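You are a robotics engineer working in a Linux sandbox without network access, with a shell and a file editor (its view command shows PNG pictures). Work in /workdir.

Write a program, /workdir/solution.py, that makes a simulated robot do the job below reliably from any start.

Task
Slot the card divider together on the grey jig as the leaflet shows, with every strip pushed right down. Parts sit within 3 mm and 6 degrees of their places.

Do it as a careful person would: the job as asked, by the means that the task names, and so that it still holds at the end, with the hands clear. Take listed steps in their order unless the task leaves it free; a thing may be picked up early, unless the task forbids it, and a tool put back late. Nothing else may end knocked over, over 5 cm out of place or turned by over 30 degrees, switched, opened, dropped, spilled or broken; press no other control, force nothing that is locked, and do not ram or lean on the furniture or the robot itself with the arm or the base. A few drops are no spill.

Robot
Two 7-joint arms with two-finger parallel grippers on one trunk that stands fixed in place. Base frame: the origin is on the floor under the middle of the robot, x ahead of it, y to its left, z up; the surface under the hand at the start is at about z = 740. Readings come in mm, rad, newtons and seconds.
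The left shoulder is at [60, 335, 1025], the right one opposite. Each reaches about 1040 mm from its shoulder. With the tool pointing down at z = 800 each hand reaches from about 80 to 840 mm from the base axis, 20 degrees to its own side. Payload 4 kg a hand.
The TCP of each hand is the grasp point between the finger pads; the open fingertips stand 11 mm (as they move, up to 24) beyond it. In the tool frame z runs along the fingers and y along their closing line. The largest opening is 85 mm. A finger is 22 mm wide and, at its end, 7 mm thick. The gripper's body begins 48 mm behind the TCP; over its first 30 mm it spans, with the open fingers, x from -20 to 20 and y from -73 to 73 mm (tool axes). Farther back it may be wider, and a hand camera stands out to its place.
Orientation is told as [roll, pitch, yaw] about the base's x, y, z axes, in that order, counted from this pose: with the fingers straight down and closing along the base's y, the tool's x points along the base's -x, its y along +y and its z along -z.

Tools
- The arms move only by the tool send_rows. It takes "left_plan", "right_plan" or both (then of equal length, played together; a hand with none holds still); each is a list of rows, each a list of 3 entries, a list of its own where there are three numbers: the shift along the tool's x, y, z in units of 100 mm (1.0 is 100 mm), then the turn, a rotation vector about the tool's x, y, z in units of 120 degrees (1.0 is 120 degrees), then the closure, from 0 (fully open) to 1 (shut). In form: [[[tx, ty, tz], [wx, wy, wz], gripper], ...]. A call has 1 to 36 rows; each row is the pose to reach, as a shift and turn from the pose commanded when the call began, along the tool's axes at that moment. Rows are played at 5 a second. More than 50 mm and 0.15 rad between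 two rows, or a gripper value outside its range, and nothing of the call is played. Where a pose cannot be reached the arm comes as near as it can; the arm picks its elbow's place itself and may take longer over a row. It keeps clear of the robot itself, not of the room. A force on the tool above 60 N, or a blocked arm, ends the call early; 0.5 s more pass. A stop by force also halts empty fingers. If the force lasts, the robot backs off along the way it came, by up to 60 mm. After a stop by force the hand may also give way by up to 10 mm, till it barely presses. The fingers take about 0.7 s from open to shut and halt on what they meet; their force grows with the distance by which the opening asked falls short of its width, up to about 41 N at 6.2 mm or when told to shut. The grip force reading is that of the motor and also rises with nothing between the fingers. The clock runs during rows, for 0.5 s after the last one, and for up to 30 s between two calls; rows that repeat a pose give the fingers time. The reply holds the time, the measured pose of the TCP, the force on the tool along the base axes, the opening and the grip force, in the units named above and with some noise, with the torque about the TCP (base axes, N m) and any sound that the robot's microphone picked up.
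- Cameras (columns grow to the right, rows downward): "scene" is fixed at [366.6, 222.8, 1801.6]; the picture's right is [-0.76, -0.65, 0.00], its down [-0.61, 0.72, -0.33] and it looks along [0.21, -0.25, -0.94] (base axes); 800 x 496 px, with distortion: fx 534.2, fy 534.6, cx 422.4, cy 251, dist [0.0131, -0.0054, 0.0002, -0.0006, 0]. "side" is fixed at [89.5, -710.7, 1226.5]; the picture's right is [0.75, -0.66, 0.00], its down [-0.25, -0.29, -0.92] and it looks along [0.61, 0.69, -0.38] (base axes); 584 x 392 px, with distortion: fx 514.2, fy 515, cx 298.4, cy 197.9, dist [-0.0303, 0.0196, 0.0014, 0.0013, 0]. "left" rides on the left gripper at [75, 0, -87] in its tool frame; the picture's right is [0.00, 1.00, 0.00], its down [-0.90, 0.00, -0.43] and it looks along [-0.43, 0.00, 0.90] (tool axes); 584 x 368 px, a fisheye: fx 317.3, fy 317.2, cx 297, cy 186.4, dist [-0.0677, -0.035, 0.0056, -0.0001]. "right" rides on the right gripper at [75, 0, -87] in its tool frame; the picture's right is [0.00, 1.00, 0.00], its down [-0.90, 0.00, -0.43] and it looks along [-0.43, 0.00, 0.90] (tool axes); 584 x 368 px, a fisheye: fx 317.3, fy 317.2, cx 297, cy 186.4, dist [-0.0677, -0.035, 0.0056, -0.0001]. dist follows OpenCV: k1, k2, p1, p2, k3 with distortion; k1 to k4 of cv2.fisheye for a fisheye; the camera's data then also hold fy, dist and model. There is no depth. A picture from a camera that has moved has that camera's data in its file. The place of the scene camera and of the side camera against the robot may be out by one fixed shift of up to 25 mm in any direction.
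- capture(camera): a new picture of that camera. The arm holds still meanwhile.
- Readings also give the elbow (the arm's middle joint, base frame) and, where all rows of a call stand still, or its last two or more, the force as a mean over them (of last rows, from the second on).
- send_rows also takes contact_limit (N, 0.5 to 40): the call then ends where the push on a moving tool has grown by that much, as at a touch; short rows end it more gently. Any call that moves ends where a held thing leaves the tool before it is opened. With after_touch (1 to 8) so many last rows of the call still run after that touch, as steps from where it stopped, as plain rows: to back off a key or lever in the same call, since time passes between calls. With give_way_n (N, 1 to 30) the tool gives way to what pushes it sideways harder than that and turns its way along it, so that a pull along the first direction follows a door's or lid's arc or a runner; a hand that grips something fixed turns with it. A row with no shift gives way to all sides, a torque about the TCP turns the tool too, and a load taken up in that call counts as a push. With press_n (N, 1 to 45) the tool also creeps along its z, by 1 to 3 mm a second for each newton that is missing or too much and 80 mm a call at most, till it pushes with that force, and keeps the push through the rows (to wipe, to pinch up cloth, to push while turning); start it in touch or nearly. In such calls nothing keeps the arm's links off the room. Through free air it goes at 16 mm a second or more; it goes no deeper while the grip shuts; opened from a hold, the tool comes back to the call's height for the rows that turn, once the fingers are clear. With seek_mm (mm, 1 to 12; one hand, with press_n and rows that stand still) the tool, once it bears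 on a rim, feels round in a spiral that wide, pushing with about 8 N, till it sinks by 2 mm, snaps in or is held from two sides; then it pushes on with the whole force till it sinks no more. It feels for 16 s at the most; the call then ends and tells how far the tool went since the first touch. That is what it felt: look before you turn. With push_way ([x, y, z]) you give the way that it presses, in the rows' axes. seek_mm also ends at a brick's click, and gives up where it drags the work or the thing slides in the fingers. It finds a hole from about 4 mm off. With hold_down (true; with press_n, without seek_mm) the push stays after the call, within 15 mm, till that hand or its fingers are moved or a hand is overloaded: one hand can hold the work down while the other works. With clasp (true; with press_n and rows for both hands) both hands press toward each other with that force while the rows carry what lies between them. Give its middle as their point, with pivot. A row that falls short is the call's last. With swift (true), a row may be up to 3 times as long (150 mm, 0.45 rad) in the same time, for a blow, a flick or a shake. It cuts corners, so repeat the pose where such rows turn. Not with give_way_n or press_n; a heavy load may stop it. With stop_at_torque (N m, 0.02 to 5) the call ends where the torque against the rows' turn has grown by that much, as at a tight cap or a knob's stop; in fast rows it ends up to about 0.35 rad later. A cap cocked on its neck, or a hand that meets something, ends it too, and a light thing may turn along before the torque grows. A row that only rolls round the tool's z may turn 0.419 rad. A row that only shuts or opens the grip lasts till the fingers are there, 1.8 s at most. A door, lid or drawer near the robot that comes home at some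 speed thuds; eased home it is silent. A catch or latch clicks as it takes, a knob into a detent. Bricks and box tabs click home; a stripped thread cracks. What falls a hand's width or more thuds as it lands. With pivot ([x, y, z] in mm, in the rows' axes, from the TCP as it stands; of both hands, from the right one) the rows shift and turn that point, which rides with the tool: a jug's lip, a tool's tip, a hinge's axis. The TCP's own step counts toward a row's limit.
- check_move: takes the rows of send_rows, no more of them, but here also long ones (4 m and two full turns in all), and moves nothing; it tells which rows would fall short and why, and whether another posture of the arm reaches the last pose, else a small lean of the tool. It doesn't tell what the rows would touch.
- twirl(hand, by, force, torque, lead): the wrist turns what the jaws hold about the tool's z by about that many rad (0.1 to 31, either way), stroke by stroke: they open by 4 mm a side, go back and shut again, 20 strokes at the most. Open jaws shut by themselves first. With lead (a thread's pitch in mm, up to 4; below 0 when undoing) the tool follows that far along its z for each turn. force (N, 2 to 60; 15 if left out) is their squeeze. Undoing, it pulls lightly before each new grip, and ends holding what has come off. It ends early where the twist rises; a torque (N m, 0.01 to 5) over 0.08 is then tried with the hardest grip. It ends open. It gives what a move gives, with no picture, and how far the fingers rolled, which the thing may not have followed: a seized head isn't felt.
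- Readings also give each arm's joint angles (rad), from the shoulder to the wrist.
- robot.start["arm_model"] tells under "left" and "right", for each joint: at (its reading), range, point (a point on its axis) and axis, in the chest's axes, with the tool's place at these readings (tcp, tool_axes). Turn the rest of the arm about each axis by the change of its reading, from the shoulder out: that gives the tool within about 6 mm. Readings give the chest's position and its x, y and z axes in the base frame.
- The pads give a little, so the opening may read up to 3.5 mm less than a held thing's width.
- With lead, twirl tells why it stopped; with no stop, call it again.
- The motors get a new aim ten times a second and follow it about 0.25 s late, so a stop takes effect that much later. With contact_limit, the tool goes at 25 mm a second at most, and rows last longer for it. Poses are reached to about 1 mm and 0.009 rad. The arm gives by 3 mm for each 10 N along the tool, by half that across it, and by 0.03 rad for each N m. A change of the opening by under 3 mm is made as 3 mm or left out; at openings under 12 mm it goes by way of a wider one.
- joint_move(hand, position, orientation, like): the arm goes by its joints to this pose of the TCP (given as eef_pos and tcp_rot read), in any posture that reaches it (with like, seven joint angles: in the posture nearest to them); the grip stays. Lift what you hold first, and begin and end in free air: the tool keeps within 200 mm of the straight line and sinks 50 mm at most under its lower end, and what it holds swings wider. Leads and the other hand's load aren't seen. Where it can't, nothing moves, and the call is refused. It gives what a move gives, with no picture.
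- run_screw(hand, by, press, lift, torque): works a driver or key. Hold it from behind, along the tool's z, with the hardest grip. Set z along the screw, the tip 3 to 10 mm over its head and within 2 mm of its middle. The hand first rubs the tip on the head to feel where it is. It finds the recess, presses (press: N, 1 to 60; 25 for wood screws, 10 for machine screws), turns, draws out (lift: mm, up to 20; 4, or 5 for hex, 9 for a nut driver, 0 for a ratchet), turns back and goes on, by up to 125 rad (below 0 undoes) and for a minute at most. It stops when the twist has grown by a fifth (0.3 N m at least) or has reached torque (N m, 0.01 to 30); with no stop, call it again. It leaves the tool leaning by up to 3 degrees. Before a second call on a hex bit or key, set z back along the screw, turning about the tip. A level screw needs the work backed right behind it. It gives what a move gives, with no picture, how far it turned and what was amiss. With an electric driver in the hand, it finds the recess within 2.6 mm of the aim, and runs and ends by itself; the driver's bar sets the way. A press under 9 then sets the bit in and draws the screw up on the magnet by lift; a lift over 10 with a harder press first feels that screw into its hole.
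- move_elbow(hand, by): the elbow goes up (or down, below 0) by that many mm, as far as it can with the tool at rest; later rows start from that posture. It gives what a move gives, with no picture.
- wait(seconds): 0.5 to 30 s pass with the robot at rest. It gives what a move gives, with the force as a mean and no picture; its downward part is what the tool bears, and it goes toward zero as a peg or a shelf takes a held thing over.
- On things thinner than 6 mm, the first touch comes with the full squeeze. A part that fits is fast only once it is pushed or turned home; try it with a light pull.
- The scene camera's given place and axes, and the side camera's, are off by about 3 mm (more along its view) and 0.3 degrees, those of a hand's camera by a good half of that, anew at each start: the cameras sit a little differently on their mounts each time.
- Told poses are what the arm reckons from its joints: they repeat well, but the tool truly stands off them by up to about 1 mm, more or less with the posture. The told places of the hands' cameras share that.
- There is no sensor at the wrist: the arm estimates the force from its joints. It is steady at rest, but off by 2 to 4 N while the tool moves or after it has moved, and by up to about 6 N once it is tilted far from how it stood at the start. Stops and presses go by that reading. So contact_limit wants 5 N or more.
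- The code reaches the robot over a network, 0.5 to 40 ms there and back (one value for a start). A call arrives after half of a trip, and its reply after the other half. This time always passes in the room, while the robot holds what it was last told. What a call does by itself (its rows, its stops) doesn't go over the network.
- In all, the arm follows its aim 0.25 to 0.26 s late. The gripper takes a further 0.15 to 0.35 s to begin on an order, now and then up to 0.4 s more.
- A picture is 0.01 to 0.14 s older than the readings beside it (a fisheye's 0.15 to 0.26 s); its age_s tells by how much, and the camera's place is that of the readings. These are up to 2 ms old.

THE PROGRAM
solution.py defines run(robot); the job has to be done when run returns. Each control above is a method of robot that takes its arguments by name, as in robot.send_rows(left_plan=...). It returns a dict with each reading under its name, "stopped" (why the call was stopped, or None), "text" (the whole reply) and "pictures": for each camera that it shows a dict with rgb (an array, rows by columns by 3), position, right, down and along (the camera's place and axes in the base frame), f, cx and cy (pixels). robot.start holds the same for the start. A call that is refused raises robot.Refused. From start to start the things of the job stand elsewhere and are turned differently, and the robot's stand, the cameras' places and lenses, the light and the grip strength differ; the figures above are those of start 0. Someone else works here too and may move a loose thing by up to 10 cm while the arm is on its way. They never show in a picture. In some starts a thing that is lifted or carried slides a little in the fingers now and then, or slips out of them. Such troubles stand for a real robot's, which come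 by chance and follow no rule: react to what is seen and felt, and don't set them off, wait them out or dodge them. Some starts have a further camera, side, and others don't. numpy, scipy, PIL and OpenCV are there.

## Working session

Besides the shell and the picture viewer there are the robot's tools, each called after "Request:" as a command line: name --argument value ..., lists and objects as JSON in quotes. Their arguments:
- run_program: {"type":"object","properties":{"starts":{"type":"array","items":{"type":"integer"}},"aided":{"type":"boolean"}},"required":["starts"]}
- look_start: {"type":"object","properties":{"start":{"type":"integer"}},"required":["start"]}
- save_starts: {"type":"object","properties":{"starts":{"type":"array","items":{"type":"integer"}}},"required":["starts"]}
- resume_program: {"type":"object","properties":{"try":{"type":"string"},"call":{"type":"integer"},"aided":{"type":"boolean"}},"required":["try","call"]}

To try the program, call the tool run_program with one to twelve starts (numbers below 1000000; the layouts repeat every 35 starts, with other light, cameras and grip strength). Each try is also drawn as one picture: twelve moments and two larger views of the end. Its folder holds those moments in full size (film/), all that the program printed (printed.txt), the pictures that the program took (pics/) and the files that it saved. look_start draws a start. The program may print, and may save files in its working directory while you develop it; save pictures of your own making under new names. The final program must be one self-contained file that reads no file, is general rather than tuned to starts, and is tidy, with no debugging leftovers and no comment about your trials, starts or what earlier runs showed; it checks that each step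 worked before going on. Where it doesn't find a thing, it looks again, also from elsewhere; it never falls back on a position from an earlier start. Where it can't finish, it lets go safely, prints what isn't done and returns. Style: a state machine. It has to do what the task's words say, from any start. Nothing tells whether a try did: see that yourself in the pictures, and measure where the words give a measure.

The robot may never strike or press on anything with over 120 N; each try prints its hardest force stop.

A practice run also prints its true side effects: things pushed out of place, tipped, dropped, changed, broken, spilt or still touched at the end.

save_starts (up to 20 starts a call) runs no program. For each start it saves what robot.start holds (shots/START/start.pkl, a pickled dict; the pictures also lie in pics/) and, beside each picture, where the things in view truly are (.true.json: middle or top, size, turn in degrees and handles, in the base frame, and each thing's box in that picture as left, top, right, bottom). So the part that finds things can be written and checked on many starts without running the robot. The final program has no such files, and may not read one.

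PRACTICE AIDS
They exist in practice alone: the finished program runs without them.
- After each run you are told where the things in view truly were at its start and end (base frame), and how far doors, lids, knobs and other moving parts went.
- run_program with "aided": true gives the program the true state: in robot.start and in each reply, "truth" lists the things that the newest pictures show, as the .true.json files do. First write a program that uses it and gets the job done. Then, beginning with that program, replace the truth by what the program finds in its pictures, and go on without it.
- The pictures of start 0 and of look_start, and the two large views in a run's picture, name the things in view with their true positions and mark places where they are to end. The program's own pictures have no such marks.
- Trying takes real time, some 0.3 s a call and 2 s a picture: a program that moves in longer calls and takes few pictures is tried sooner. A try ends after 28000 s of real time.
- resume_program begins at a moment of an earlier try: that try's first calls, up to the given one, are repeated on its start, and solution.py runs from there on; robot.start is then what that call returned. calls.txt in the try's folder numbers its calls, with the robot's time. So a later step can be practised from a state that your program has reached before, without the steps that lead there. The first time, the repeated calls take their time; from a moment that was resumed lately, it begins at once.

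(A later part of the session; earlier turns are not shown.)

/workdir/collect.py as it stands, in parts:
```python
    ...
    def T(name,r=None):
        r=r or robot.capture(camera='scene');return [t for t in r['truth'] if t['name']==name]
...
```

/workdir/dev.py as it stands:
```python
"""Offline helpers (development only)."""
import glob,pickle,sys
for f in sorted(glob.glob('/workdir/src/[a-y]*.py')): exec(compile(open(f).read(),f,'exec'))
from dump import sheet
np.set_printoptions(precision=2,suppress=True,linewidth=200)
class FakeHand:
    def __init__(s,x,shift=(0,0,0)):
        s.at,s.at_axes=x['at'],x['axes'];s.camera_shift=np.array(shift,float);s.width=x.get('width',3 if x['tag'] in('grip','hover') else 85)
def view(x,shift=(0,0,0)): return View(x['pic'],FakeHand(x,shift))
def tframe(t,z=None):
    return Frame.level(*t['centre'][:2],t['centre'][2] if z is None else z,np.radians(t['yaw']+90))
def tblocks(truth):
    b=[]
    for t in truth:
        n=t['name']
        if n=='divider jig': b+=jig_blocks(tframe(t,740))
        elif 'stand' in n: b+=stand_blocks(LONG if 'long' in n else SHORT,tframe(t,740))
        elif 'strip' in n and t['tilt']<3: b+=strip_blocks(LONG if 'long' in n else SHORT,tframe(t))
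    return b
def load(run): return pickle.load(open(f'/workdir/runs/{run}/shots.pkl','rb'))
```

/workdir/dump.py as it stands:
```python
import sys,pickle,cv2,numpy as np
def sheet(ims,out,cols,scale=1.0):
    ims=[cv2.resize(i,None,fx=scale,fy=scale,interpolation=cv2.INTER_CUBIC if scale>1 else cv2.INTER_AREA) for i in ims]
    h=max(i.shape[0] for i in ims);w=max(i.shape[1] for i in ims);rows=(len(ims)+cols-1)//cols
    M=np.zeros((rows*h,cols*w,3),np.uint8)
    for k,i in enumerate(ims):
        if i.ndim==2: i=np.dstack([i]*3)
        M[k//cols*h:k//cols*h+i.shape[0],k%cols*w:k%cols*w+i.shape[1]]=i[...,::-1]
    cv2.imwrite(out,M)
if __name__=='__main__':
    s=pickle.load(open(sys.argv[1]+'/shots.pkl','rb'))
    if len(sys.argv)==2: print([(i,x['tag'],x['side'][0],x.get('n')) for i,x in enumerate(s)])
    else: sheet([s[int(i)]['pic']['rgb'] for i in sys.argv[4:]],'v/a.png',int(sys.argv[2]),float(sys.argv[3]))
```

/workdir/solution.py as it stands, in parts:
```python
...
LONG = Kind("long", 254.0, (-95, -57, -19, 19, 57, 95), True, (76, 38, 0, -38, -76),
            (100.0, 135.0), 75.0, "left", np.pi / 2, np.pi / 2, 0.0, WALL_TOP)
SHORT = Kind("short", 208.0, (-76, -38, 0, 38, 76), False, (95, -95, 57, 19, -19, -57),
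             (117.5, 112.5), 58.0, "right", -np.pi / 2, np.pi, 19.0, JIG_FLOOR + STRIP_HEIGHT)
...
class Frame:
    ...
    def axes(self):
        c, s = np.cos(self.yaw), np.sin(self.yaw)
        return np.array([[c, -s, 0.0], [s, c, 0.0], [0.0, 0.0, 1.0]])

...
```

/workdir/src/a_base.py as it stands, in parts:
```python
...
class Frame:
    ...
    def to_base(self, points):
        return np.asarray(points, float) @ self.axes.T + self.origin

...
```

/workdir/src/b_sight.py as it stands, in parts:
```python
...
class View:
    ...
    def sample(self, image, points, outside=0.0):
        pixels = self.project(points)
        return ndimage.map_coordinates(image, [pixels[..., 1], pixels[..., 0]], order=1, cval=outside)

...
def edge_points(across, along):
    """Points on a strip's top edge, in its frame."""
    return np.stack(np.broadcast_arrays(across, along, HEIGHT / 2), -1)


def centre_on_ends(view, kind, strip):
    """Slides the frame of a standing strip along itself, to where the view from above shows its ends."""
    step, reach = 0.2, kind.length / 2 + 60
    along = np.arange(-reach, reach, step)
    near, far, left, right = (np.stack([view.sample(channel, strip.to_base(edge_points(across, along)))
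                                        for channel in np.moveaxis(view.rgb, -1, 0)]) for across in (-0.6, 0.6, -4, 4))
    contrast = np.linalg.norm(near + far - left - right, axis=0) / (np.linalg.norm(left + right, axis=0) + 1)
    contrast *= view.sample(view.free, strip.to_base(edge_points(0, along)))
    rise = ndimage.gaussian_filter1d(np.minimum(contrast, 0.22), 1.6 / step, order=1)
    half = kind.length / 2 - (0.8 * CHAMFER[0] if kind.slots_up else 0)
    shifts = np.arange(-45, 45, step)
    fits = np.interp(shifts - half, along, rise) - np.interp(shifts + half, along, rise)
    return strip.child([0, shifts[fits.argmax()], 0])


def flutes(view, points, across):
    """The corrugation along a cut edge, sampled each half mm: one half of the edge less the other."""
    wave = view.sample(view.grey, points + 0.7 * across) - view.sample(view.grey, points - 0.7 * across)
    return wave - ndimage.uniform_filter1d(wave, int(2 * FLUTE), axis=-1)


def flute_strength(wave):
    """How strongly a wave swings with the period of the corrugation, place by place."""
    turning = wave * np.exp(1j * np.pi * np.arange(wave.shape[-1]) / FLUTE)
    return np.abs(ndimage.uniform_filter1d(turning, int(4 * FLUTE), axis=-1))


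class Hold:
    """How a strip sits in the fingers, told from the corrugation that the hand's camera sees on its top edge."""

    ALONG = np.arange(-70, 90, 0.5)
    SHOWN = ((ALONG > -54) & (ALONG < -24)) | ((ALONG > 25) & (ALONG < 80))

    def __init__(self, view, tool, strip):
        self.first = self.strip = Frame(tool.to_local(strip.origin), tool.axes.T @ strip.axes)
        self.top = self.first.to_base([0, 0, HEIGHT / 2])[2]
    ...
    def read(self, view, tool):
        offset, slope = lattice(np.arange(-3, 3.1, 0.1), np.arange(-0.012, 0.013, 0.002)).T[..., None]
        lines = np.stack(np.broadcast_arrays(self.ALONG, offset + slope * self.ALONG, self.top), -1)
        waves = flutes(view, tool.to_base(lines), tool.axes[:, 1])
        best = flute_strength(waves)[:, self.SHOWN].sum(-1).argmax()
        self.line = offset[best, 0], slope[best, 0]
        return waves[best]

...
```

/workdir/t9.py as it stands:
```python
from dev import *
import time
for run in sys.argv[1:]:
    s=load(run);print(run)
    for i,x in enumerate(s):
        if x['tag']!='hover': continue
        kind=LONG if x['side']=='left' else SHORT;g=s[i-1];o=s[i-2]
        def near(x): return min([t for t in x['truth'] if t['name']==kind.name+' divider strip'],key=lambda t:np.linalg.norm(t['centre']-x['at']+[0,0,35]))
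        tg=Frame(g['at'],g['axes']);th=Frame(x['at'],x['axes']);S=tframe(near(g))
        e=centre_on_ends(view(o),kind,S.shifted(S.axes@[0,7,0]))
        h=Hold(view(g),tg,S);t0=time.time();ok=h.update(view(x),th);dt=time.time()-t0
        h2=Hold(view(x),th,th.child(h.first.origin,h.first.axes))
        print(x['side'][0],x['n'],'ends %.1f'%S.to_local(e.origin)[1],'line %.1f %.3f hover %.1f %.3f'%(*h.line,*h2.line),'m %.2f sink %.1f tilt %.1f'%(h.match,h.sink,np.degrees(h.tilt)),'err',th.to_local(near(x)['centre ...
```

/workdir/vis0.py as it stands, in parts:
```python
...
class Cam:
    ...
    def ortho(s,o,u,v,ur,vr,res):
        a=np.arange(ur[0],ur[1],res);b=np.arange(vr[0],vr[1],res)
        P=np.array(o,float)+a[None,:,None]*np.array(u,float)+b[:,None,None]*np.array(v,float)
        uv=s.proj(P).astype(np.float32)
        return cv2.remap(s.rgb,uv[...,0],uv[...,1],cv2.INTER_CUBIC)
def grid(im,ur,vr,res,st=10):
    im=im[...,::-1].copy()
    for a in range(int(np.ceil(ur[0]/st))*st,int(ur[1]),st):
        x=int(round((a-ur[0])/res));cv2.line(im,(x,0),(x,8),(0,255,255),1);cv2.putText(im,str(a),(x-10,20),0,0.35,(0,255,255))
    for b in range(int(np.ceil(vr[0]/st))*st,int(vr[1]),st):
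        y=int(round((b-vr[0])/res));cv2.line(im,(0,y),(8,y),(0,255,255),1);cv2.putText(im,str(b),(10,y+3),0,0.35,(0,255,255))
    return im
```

View /workdir/v/a.png

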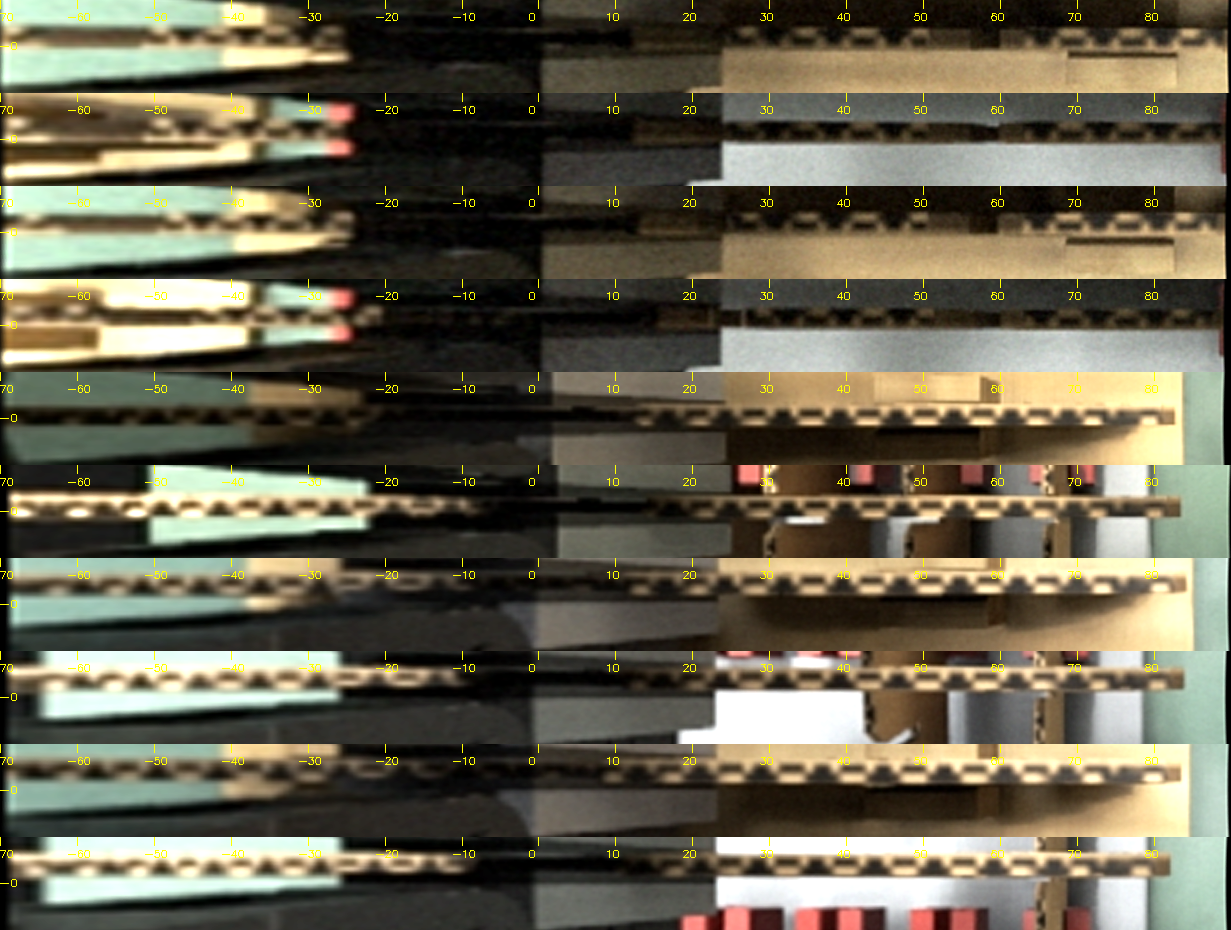

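```bash
cd /workdir; python3 - <<'E'
s=open('src/b_sight.py').read()
s=s.replace('''    wave = view.sample(view.grey, points + 0.7 * across) - view.sample(view.grey, points - 0.7 * across)
    return wave - ndimage.uniform_filter1d(wave, int(2 * FLUTE), axis=-1)
''','''    one, other = (view.sample(view.grey, points + side * across) for side in (0.6, -0.6))
    wave = (one - other) / (ndimage.uniform_filter1d(one + other, int(2 * FLUTE), axis=-1) + 5)
    return wave - ndimage.uniform_filter1d(wave, int(2 * FLUTE), axis=-1)
''')
s=s.replace('''    contrast *= view.sample(view.free, strip.to_base(edge_points(0, along)))
    rise = ndimage.gaussian_filter1d(np.minimum(contrast, 0.22), 1.6 / step, order=1)
''','''    beside = view.sample(view.free * (1 - view.tan), strip.to_base(edge_points(np.array([[-4], [4]]), along))).min(0)
    rise = ndimage.gaussian_filter1d(np.minimum(contrast, 0.22), 1.6 / step, order=1)
    rise *= ndimage.minimum_filter1d(beside, int(4 / step)) > 0.5
''')
open('src/b_sight.py','w').write(s)
E
python3 t9.py 010_start9 010_start13 010_start5 010_start2 009_start3 | cut -c1-100 | sed -E 's/line [-0-9.]+ [-0-9.]+ //'
```

```text
010_start9
l 0 ends 1.0 hover -1.0 0.002 m 0.66 sink 0.3 tilt 0.2 err [-3.91  0.21 -0.57] 0 1.4
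l 1 ends 1.4 hover -0.9 0.000 m 0.63 sink 0.8 tilt -0.5 err [-3.39  0.16 -1.12] 0 0.
l 2 ends -1.4 hover -1.2 0.000 m 0.68 sink 0.1 tilt -0.0 err [-3.04 -0.2  -0.06] 0 0
l 3 ends 0.4 hover -1.1 0.000 m 0.66 sink 0.1 tilt -0.0 err [-4.06 -0.49 -0.62] 0 0.
l 4 ends -4.0 hover -1.1 0.002 m 0.70 sink 0.5 tilt -0.5 err [-3.15  0.13 -0.5 ] 0 1
r 0 ends 2.2 hover 2.2 0.000 m 0.95 sink -0.2 tilt -0.0 err [-1.08 -0.52 -0.58] 0 1.4
r 1 ends -4.6 hover 2.0 -0.002 m 0.94 sink 0.1 tilt 0.1 err [ 0.   -0.2  -0.63] 0 0.
r 2 ends 3.4 hover 1.9 0.000 m 0.95 sink -0.0 tilt 0.3 err [-0.39 -0.51 -0.04] 0 1.4s
r 3 ends 3.4 hover 2.0 0.000 m 0.96 sink 2.3 tilt 2.3 err [-0.34 -0.13  0.32] 2 1.4s
r 4 ends 1.8 hover 0.5 0.000 m 0.72 sink 0.0 tilt -0.1 err [-3.64 -0.31 -0.47] 0 0.5s
r 5 ends 1.0 hover 2.3 0.000 m 0.70 sink -1.9 tilt 1.2 err [ 1.05 -0.11  1.58] 0 1.4s
010_start13
l 0 ends 0.0 hover -0.7 0.002 m 0.67 sink 0.0 tilt -0.3 err [-3.19  0.37  0.09] 0 1.
l 1 ends -0.2 hover -0.8 0.002 m 0.63 sink 0.8 tilt -0.3 err [-3.2   0.11 -1.22] 0 0
l 2 ends 0.6 hover -0.6 0.002 m 0.66 sink 0.9 tilt -0.3 err [-4.6   0.24 -0.43] 0 1.
l 3 ends 0.4 hover -0.8 0.000 m 0.63 sink 0.0 tilt -0.4 err [-3.78  0.28  0.06] 0 1.
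l 4 ends 0.6 hover -0.7 0.002 m 0.64 sink 0.7 tilt -0.5 err [-2.6  -0.49 -0.26] 0 0.
r 0 ends -4.2 hover 0.5 0.000 m 0.90 sink -0.8 tilt 0.6 err [1.47 0.14 0.78] 0 1.4s
r 1 ends 5.2 hover -0.6 0.000 m 0.75 sink 1.1 tilt -0.8 err [-1.15  0.29 -0.71] 0 0.
r 2 ends 0.8 hover -0.9 0.004 m 0.77 sink 0.9 tilt -0.7 err [-1.51  0.43 -0.41] 0 1.
r 3 ends 1.2 hover -1.2 0.002 m 0.77 sink 0.7 tilt -0.4 err [-1.65  0.37  0.04] 0 0.
r 4 ends 11.2 hover -0.7 0.000 m 0.78 sink 0.7 tilt -0.6 err [-0.98  0.18 -0.32] 0 1
r 5 ends 4.2 hover -0.7 0.002 m 0.79 sink 1.1 tilt -0.5 err [-1.18  0.2  -0.18] 0 0.
010_start5
l 0 ends -1.0 hover -1.3 0.002 m 0.57 sink 7.0 tilt -19.8 err [13.61  0.18 -4.81] 0 
l 1 ends -0.8 hover -1.2 0.002 m 0.61 sink 8.8 tilt 9.0 err [-10.06  -0.47  -5.21] 0
l 2 ends -1.8 hover -1.1 0.002 m 0.63 sink 1.2 tilt -1.4 err [-2.98  0.24 -1.1 ] 0 0
l 3 ends -1.4 hover -1.1 0.000 m 0.61 sink 1.4 tilt -1.4 err [-2.65  0.53 -1.12] 0 1
l 4 ends -1.0 hover -1.2 0.000 m 0.59 sink 0.5 tilt -0.8 err [-3.95  0.15  0.05] 0 1
r 0 ends 2.2 hover -0.4 0.000 m 0.74 sink -2.2 tilt -1.2 err [ 4.04 -0.5   2.8 ] 0 0
r 1 ends 2.6 hover 0.7 -0.002 m 0.91 sink 1.7 tilt 1.8 err [-1.1  -0.67 -2.54] 0 1.2
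010_start2
l 0 ends 2.2 hover 1.7 0.002 m 0.66 sink 0.8 tilt -0.5 err [-3.15  0.21 -0.31] 0 0.9s
r 0 ends 0.8 hover -2.3 0.000 m 0.73 sink 1.5 tilt -1.2 err [-1.76  0.99 -1.22] 0 0.
r 1 ends 13.4 hover -2.2 0.000 m 0.73 sink 5.1 tilt 1.9 err [-1.85  1.33 -0.48] 3 0.
009_start3
l 0 ends -1.6 hover 1.7 -0.002 m 0.70 sink 0.7 tilt -0.2 err [-3.16 -0.21 -1.04] 0 1
l 1 ends -1.6 hover 1.2 -0.002 m 0.70 sink 0.3 tilt 0.2 err [ 4.16 -0.47 -0.46] 0 0.
l 2 ends -2.0 hover 1.4 -0.002 m 0.73 sink 0.0 tilt 0.0 err [-4.04  0.77 -0.3 ] 0 1.
l 3 ends -3.6 hover 1.3 -0.002 m 0.72 sink 0.5 tilt 0.3 err [-3.49 -0.2  -0.96] 0 0.
l 4 ends -2.8 hover 1.3 -0.004 m 0.72 sink 0.1 tilt -0.1 err [-2.77 -0.68  0.05] 0 1
```

```bash
cd /workdir; python3 - <<'E'
s=open('src/b_sight.py').read()
a=s.index("def flutes");b=s.index("class Hold")
s=s[:a]+'''def flutes(view, points, across):
    """The corrugation of a cut edge, sampled each half mm: its wave, and how clearly it shows.

    The two halves of the edge turn light and dark in turn, half a period apart.
    """
    halves = np.stack([view.sample(view.grey, points + side * across) + 1 for side in (0.65, -0.65)])
    halves = halves / ndimage.uniform_filter1d(halves, int(2 * FLUTE), axis=-1) - 1
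    turning = halves * np.exp(1j * np.pi * np.arange(halves.shape[-1]) / FLUTE)
    one, other = ndimage.uniform_filter1d(turning, int(4 * FLUTE), axis=-1)
    opposed = -(one * other.conj()).real
    return halves[0] - halves[1], np.sign(opposed) * np.sqrt(np.abs(opposed))


'''+s[b:]
s=s.replace('''        waves = flutes(view, tool.to_base(lines), tool.axes[:, 1])
        best = flute_strength(waves)[:, self.SHOWN].sum(-1).argmax()''','''        waves, strengths = flutes(view, tool.to_base(lines), tool.axes[:, 1])
        best = strengths[:, self.SHOWN].sum(-1).argmax()''')
open('src/b_sight.py','w').write(s)
E
python3 t9.py 010_start9 010_start13 010_start5 010_start2 009_start3 | sed -E 's/line [-0-9.]+ [-0-9.]+ //; s/ends [-0-9.]+ //; s/ [0-9.]+s$//; s/hover //' | awk '{printf "%s;", $0; if(NR%2==0) print ""}'
cat > t10.py <<'E'
from dev import *
from vis0 import Cam,grid
ims=[]
for run,idx in (('010_start9',[19,28]),('010_start13',[22,26,29,36,40]),('010_start2',[15])):
    s=load(run)
    for i in idx:
        x=s[i]
        kind=LONG if x['side']=='left' else SHORT;v=view(x)
        t=min([t for t in x['truth'] if t['name']==kind.name+' divider strip'],key=lambda t:np.linalg.norm(t['centre']-v.position));T=tframe(t)
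        im=Cam(x['pic']).ortho(T.to_base([0,0,35]),T.axes[:,1],T.axes[:,0],(-132,132),(-9,9),0.21)
        ims.append(grid(im,(-132,132),(-9,9),0.21)[...,::-1])
sheet(ims,'v/a.png',1)
E
python3 t10.py
```

```text
010_start9;l 0 -0.9 0.000 m 0.97 sink 0.1 tilt 0.0 err [-0.1   0.21 -0.45] 0;
l 1 -0.9 0.000 m 0.97 sink 0.3 tilt -0.0 err [-0.06  0.16 -0.59] 0;l 2 -1.2 0.000 m 0.98 sink -0.1 tilt -0.0 err [ 0.58 -0.2   0.08] 0;
l 3 -1.1 0.000 m 0.97 sink -0.1 tilt -0.0 err [-0.5  -0.49 -0.4 ] 0;l 4 -1.1 0.002 m 0.99 sink 0.0 tilt -0.1 err [ 0.18  0.13 -0.03] 0;
r 0 0.8 0.000 m 0.99 sink -0.1 tilt -0.1 err [-1.1  -0.52 -0.68] 0;r 1 0.6 0.000 m 0.99 sink 0.0 tilt -0.0 err [-0.14 -0.2  -0.53] 0;
r 2 0.6 0.000 m 0.99 sink 0.1 tilt 0.0 err [-0.36 -0.51 -0.02] 0;r 3 0.6 0.002 m 1.00 sink 2.3 tilt 2.0 err [-0.22 -0.13  0.37] 2;
r 4 0.5 0.000 m 0.99 sink -0.2 tilt -0.1 err [ 0.04 -0.31 -0.28] 0;r 5 1.0 0.000 m 0.99 sink -0.4 tilt 0.0 err [-1.23 -0.11  0.54] 0;
010_start13;l 0 -0.7 0.000 m 0.99 sink -0.1 tilt -0.1 err [0.43 0.37 0.23] 0;
l 1 -0.7 0.000 m 0.99 sink 0.2 tilt 0.0 err [ 0.13  0.11 -0.57] 0;l 2 -0.6 0.000 m 0.99 sink 0.3 tilt -0.0 err [-1.23  0.24  0.26] 0;
l 3 -0.8 0.000 m 0.99 sink -0.3 tilt -0.0 err [-0.34  0.28  0.36] 0;l 4 -0.7 0.002 m 0.99 sink 0.0 tilt 0.0 err [ 0.62 -0.49  0.4 ] 0;
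r 0 -1.2 0.006 m 0.98 sink -0.3 tilt 0.1 err [1.84 0.14 0.46] 0;r 1 -0.8 0.004 m 0.98 sink 0.1 tilt 0.1 err [ 1.5   0.29 -0.03] 0;
r 2 -1.0 0.006 m 0.99 sink -0.0 tilt 0.1 err [1.14 0.43 0.26] 0;r 3 -1.4 0.006 m 0.99 sink -0.1 tilt 0.2 err [1.22 0.37 0.67] 0;
r 4 -0.9 0.004 m 0.99 sink 0.1 tilt 0.0 err [2.01 0.18 0.18] 0;r 5 -0.8 0.004 m 0.99 sink 0.4 tilt 0.0 err [1.8  0.2  0.41] 0;
010_start5;l 0 -1.1 0.000 m 0.60 sink 1.0 tilt -0.8 err [-2.97  0.18 -0.77] 0;
l 1 -1.1 0.000 m 0.98 sink 3.5 tilt 0.0 err [ 0.02 -0.47 -0.4 ] 0;l 2 -1.0 0.002 m 0.98 sink -0.1 tilt -0.0 err [-0.57  0.24  0.22] 0;
l 3 -1.1 0.000 m 0.97 sink 0.0 tilt -0.1 err [-0.26  0.53  0.29] 0;l 4 -1.1 0.002 m 0.98 sink 0.1 tilt -0.1 err [-0.59  0.15  0.44] 0;
r 0 -0.5 0.002 m 0.99 sink 0.1 tilt -0.0 err [ 0.02 -0.5   0.14] 0;r 1 -0.7 0.000 m 0.99 sink 0.0 tilt -0.1 err [-0.08 -0.67 -0.28] 0;
010_start2;l 0 1.8 0.002 m 1.00 sink 0.3 tilt -0.0 err [0.25 0.21 0.18] 0;
r 0 -2.4 0.002 m 0.99 sink -0.0 tilt 0.1 err [ 0.55  0.99 -0.17] 0;r 1 -2.3 0.000 m 0.98 sink 3.7 tilt 3.2 err [0.27 1.33 0.51] 3;
009_start3;l 0 1.8 -0.002 m 0.99 sink 0.2 tilt 0.1 err [ 0.19 -0.21 -0.49] 0;
l 1 1.3 -0.002 m 0.99 sink 0.0 tilt 0.0 err [ 0.53 -0.47 -0.24] 0;l 2 1.5 -0.002 m 0.99 sink -0.1 tilt -0.1 err [-0.31  0.77 -0.16] 0;
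l 3 1.3 -0.002 m 0.99 sink 0.2 tilt 0.1 err [ 0.2  -0.2  -0.74] 0;l 4 1.4 -0.004 m 0.99 sink -0.1 tilt -0.1 err [ 0.91 -0.68  0.27] 0;
```

View /workdir/v/a.png

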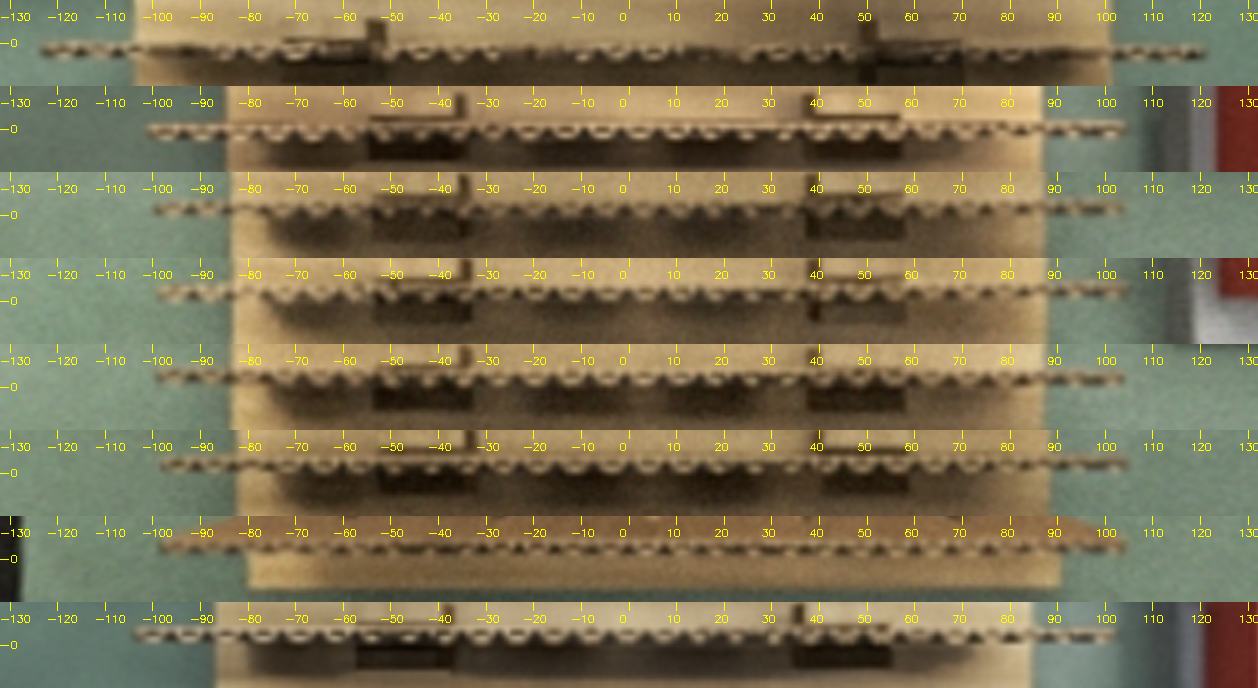

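```bash
cd /workdir; ls; cat src/a_base.py
```

```text
collect.py
dev.py
dump.py
e.py
ex1.py
ex2.py
ex3.py
ex4.py
ex5.py
ex6.py
lib0.py
m1.py
m2.py
mont.py
old
pics
runs
shots
solution.py
src
start0
summ.py
t1.py
t10.py
t2.py
t3.py
t4.py
t5.py
t6.py
t7.py
t8.py
t9.py
v
vis0.py
"""Slots the card divider together on its jig, in the order that the leaflet shows.

Lengths are in mm and angles in rad. The jig and the stands have their own frames: y along the
long strips, x across them and away from the robot, z up from the table. A strip's frame lies
at its middle: x across its faces, y along it, z toward the edge that belongs on top.
"""
from dataclasses import dataclass
from itertools import product

import cv2
import numpy as np
from scipy import ndimage, optimize
from scipy.spatial.transform import Rotation

# ---------------------------------------------------------------- the parts

TABLE_Z = 740.0
PITCH = 38.0
HEIGHT, THICKNESS, SLOT_WIDTH, CHAMFER = 70.0, 3.0, 4.0, (4.0, 6.0)
FLUTE = 7.5
JIG_HALF, JIG_FLOOR = (107.5, 145.0), 20.0
FORK_END, FORK_MOUTH, FORK_WIDTH, FORK_TOP = 107.0, 6.0, 22.0, 43.0
WALL_IN, WALL_OUT, WALL_HALF, WALL_TOP = 128.5, 138.5, 91.0, 46.0
STAND_FLOOR, HOLDER_HALF, HOLDER_MOUTH, HOLDER_TOP = 6.0, (8.5, 11.0), 5.0, 30.0
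GREEN, GREY, RED, WOOD, CARD = range(5)


@dataclass(frozen=True)
class Kind:
    """A kind of strip, with its stand and the way in which it is handled.

    places: its offsets on the jig, in the leaflet's order.
    grip_offset: how far from its middle it is held, toward the hand's camera.
    threshold: the height above the table that it has to clear on the jig.
    """
    name: str
    length: float
    slots: tuple
    slots_up: bool
    places: tuple
    stand_half: tuple
    holder_y: float
    side: str
    pick_yaw: float
    place_yaw: float
    grip_offset: float
    threshold: float

    @property
    def rows(self):
        return PITCH * (np.arange(len(self.places)) - (len(self.places) - 1) / 2)


LONG = Kind("long", 254.0, (-95, -57, -19, 19, 57, 95), True, (76, 38, 0, -38, -76),
            (100.0, 135.0), 75.0, "left", np.pi / 2, np.pi / 2, 0.0, WALL_TOP)
SHORT = Kind("short", 208.0, (-76, -38, 0, 38, 76), False, (95, -95, 57, 19, -19, -57),
             (117.5, 112.5), 57.0, "right", -np.pi / 2, np.pi, 19.0, JIG_FLOOR + HEIGHT)
KINDS = (LONG, SHORT)

# ---------------------------------------------------------------- the robot

SHOULDER = {"left": np.array([60.0, 335.0, 1025.0]), "right": np.array([60.0, -335.0, 1025.0])}
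OUTWARD = {"left": 1, "right": -1}
WRIST_BACK = 309.0
REACH = (270.0, 720.0)
FULL_OPENING = 85.0
CAMERA_IN_TOOL = np.array([75.0, 0.0, -87.0])
CAMERA_LEAN = 0.445
DOWNWARD = np.diag([-1.0, 1.0, -1.0])
X, Y, Z = np.eye(3)


class Trouble(Exception):
    """A step cannot be completed."""


# ---------------------------------------------------------------- geometry

def turn(axis, angle):
    return Rotation.from_rotvec(np.multiply.outer(angle, axis)).as_matrix()


def unit(vector):
    return vector / np.linalg.norm(vector, axis=-1, keepdims=True)


def wrap(angle, period=2 * np.pi):
    return (angle + period / 2) % period - period / 2


def lattice(*ranges):
    """All combinations of the given values, one to a row."""
    return np.stack(np.meshgrid(*ranges, indexing="ij"), -1).reshape(-1, len(ranges)).astype(float)


def tool_axes(yaw, lean=0.0):
    """Fingers down and turned by yaw, then leaning toward the camera's side by lean."""
    return turn(Z, yaw) @ DOWNWARD @ turn(Y, lean)


def wrist_distance(side, position, axes):
    return np.linalg.norm(position - WRIST_BACK * axes[:, 2] - SHOULDER[side])


def reachable(side, position, axes):
    return REACH[0] <= wrist_distance(side, position, axes) <= REACH[1]


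@dataclass
class Frame:
    """Where a thing is and how it is turned."""
    origin: np.ndarray
    axes: np.ndarray

    @staticmethod
    def level(x, y, z, yaw):
        return Frame(np.array([x, y, z], float), turn(Z, yaw))

    @property
    def yaw(self):
        return np.arctan2(-self.axes[0, 1], self.axes[1, 1])

    def to_base(self, points):
        return np.asarray(points, float) @ self.axes.T + self.origin

    def to_local(self, points):
        return (np.asarray(points, float) - self.origin) @ self.axes

    def child(self, origin, axes=np.eye(3)):
        return Frame(self.to_base(origin), self.axes @ axes)

    def shifted(self, shift):
        return Frame(self.origin + shift, self.axes)


# ---------------------------------------------------------------- shapes

def block(frame, xs, ys, zs, material):
    """A box between the given bounds of a frame: its own frame, half sizes and material."""
    bounds = np.array([xs, ys, zs], float)
    return frame.child(bounds.mean(1)), np.ptp(bounds, axis=1) / 2, material


def jig_blocks(jig):
    blocks = [block(jig, (-JIG_HALF[0], JIG_HALF[0]), (-JIG_HALF[1], JIG_HALF[1]), (0, JIG_FLOOR), GREY)]
    for end in (-1, 1):
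        blocks.append(block(jig, (-WALL_HALF, WALL_HALF), (end * WALL_IN, end * WALL_OUT), (JIG_FLOOR, WALL_TOP), RED))
        blocks += [block(jig, (row + side * FORK_MOUTH / 2, row + side * FORK_WIDTH / 2),
                         (end * FORK_END, end * WALL_IN), (JIG_FLOOR, FORK_TOP), RED)
                   for row, side in product(LONG.rows, (-1, 1))]
    return blocks


def stand_blocks(kind, stand):
    half_x, half_y = kind.stand_half
    return [block(stand, (-half_x, half_x), (-half_y, half_y), (0, STAND_FLOOR), WOOD)] + [
        block(stand, (row + side * HOLDER_MOUTH / 2, row + side * HOLDER_HALF[0]),
              (y - HOLDER_HALF[1], y + HOLDER_HALF[1]), (STAND_FLOOR, HOLDER_TOP), WOOD)
        for row, side, y in product(kind.rows, (-1, 1), (-kind.holder_y, kind.holder_y))]


def teeth(kind):
    """The stretches between the slots, along the strip."""
    cuts = [slot + side * SLOT_WIDTH / 2 for slot in kind.slots for side in (-1, 1)]
    return np.reshape([-kind.length / 2, *cuts, kind.length / 2], (-1, 2))


def strip_blocks(kind, strip):
    faces, slotted = (-THICKNESS / 2, THICKNESS / 2), 1 if kind.slots_up else -1
    edge, shoulder = slotted * HEIGHT / 2, slotted * (HEIGHT / 2 - CHAMFER[1] / 2)
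    blocks = [block(strip, faces, (-kind.length / 2, kind.length / 2), (0, -edge), CARD)]
    for start, end in teeth(kind):
        blocks += [block(strip, faces, (start, end), (0, shoulder), CARD),
                   block(strip, faces, (start + CHAMFER[0], end - CHAMFER[0]), (shoulder, edge), CARD)]
    return blocks


def strip_in_stand(kind, stand, index):
    return stand.child([kind.rows[index], 0, STAND_FLOOR + HEIGHT / 2])


def strip_in_jig(kind, jig, index):
    if kind is LONG:
        return jig.child([kind.places[index], 0, JIG_FLOOR + HEIGHT / 2])
    return jig.child([0, kind.places[index], JIG_FLOOR + HEIGHT / 2], turn(Z, -np.pi / 2))


def clearance(points, blocks):
    """The distance from each point to the nearest block, or to the table; below 0 inside."""
    distance = points[..., 2] - TABLE_Z
    for frame, half, _ in blocks:
        excess = np.abs(frame.to_local(points)) - half
        distance = np.minimum(distance, np.linalg.norm(np.maximum(excess, 0), axis=-1) + np.minimum(excess.max(-1), 0))
    return distance


def tip_depth(opening):
    """How far the fingertips stand beyond the TCP; they swing forward as they shut."""
    return np.sqrt(57.5 ** 2 - (opening / 2 - 5.5) ** 2) - 33.0


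def gripper_balls(opening):
    """The fingers and their links as balls in the tool frame: rows of x, y, z and radius."""
    pad, tip = opening / 2, tip_depth(opening)
    elbow, knuckle = (pad + 25.7, tip - 51), (55.5 + opening / 13, -64 - opening / 4)
    links = [((pad + 3.7, tip - 3.7), (pad + 3.7, tip - 34), 7.3, 3.7), ((pad + 7, tip - 20), elbow, 7.0, 6.0),
             (elbow, knuckle, 7.0, 7.0), ((pad + 7.7, tip - 44.5), (13.2, -77.5), 13.0, 6.5)]
    return np.array([(x, side * y, z, radius) for start, end, half, radius in links
                     for y, z in np.linspace(start, end, 7) for x in (-half, 0, half) for side in (-1, 1)])
```

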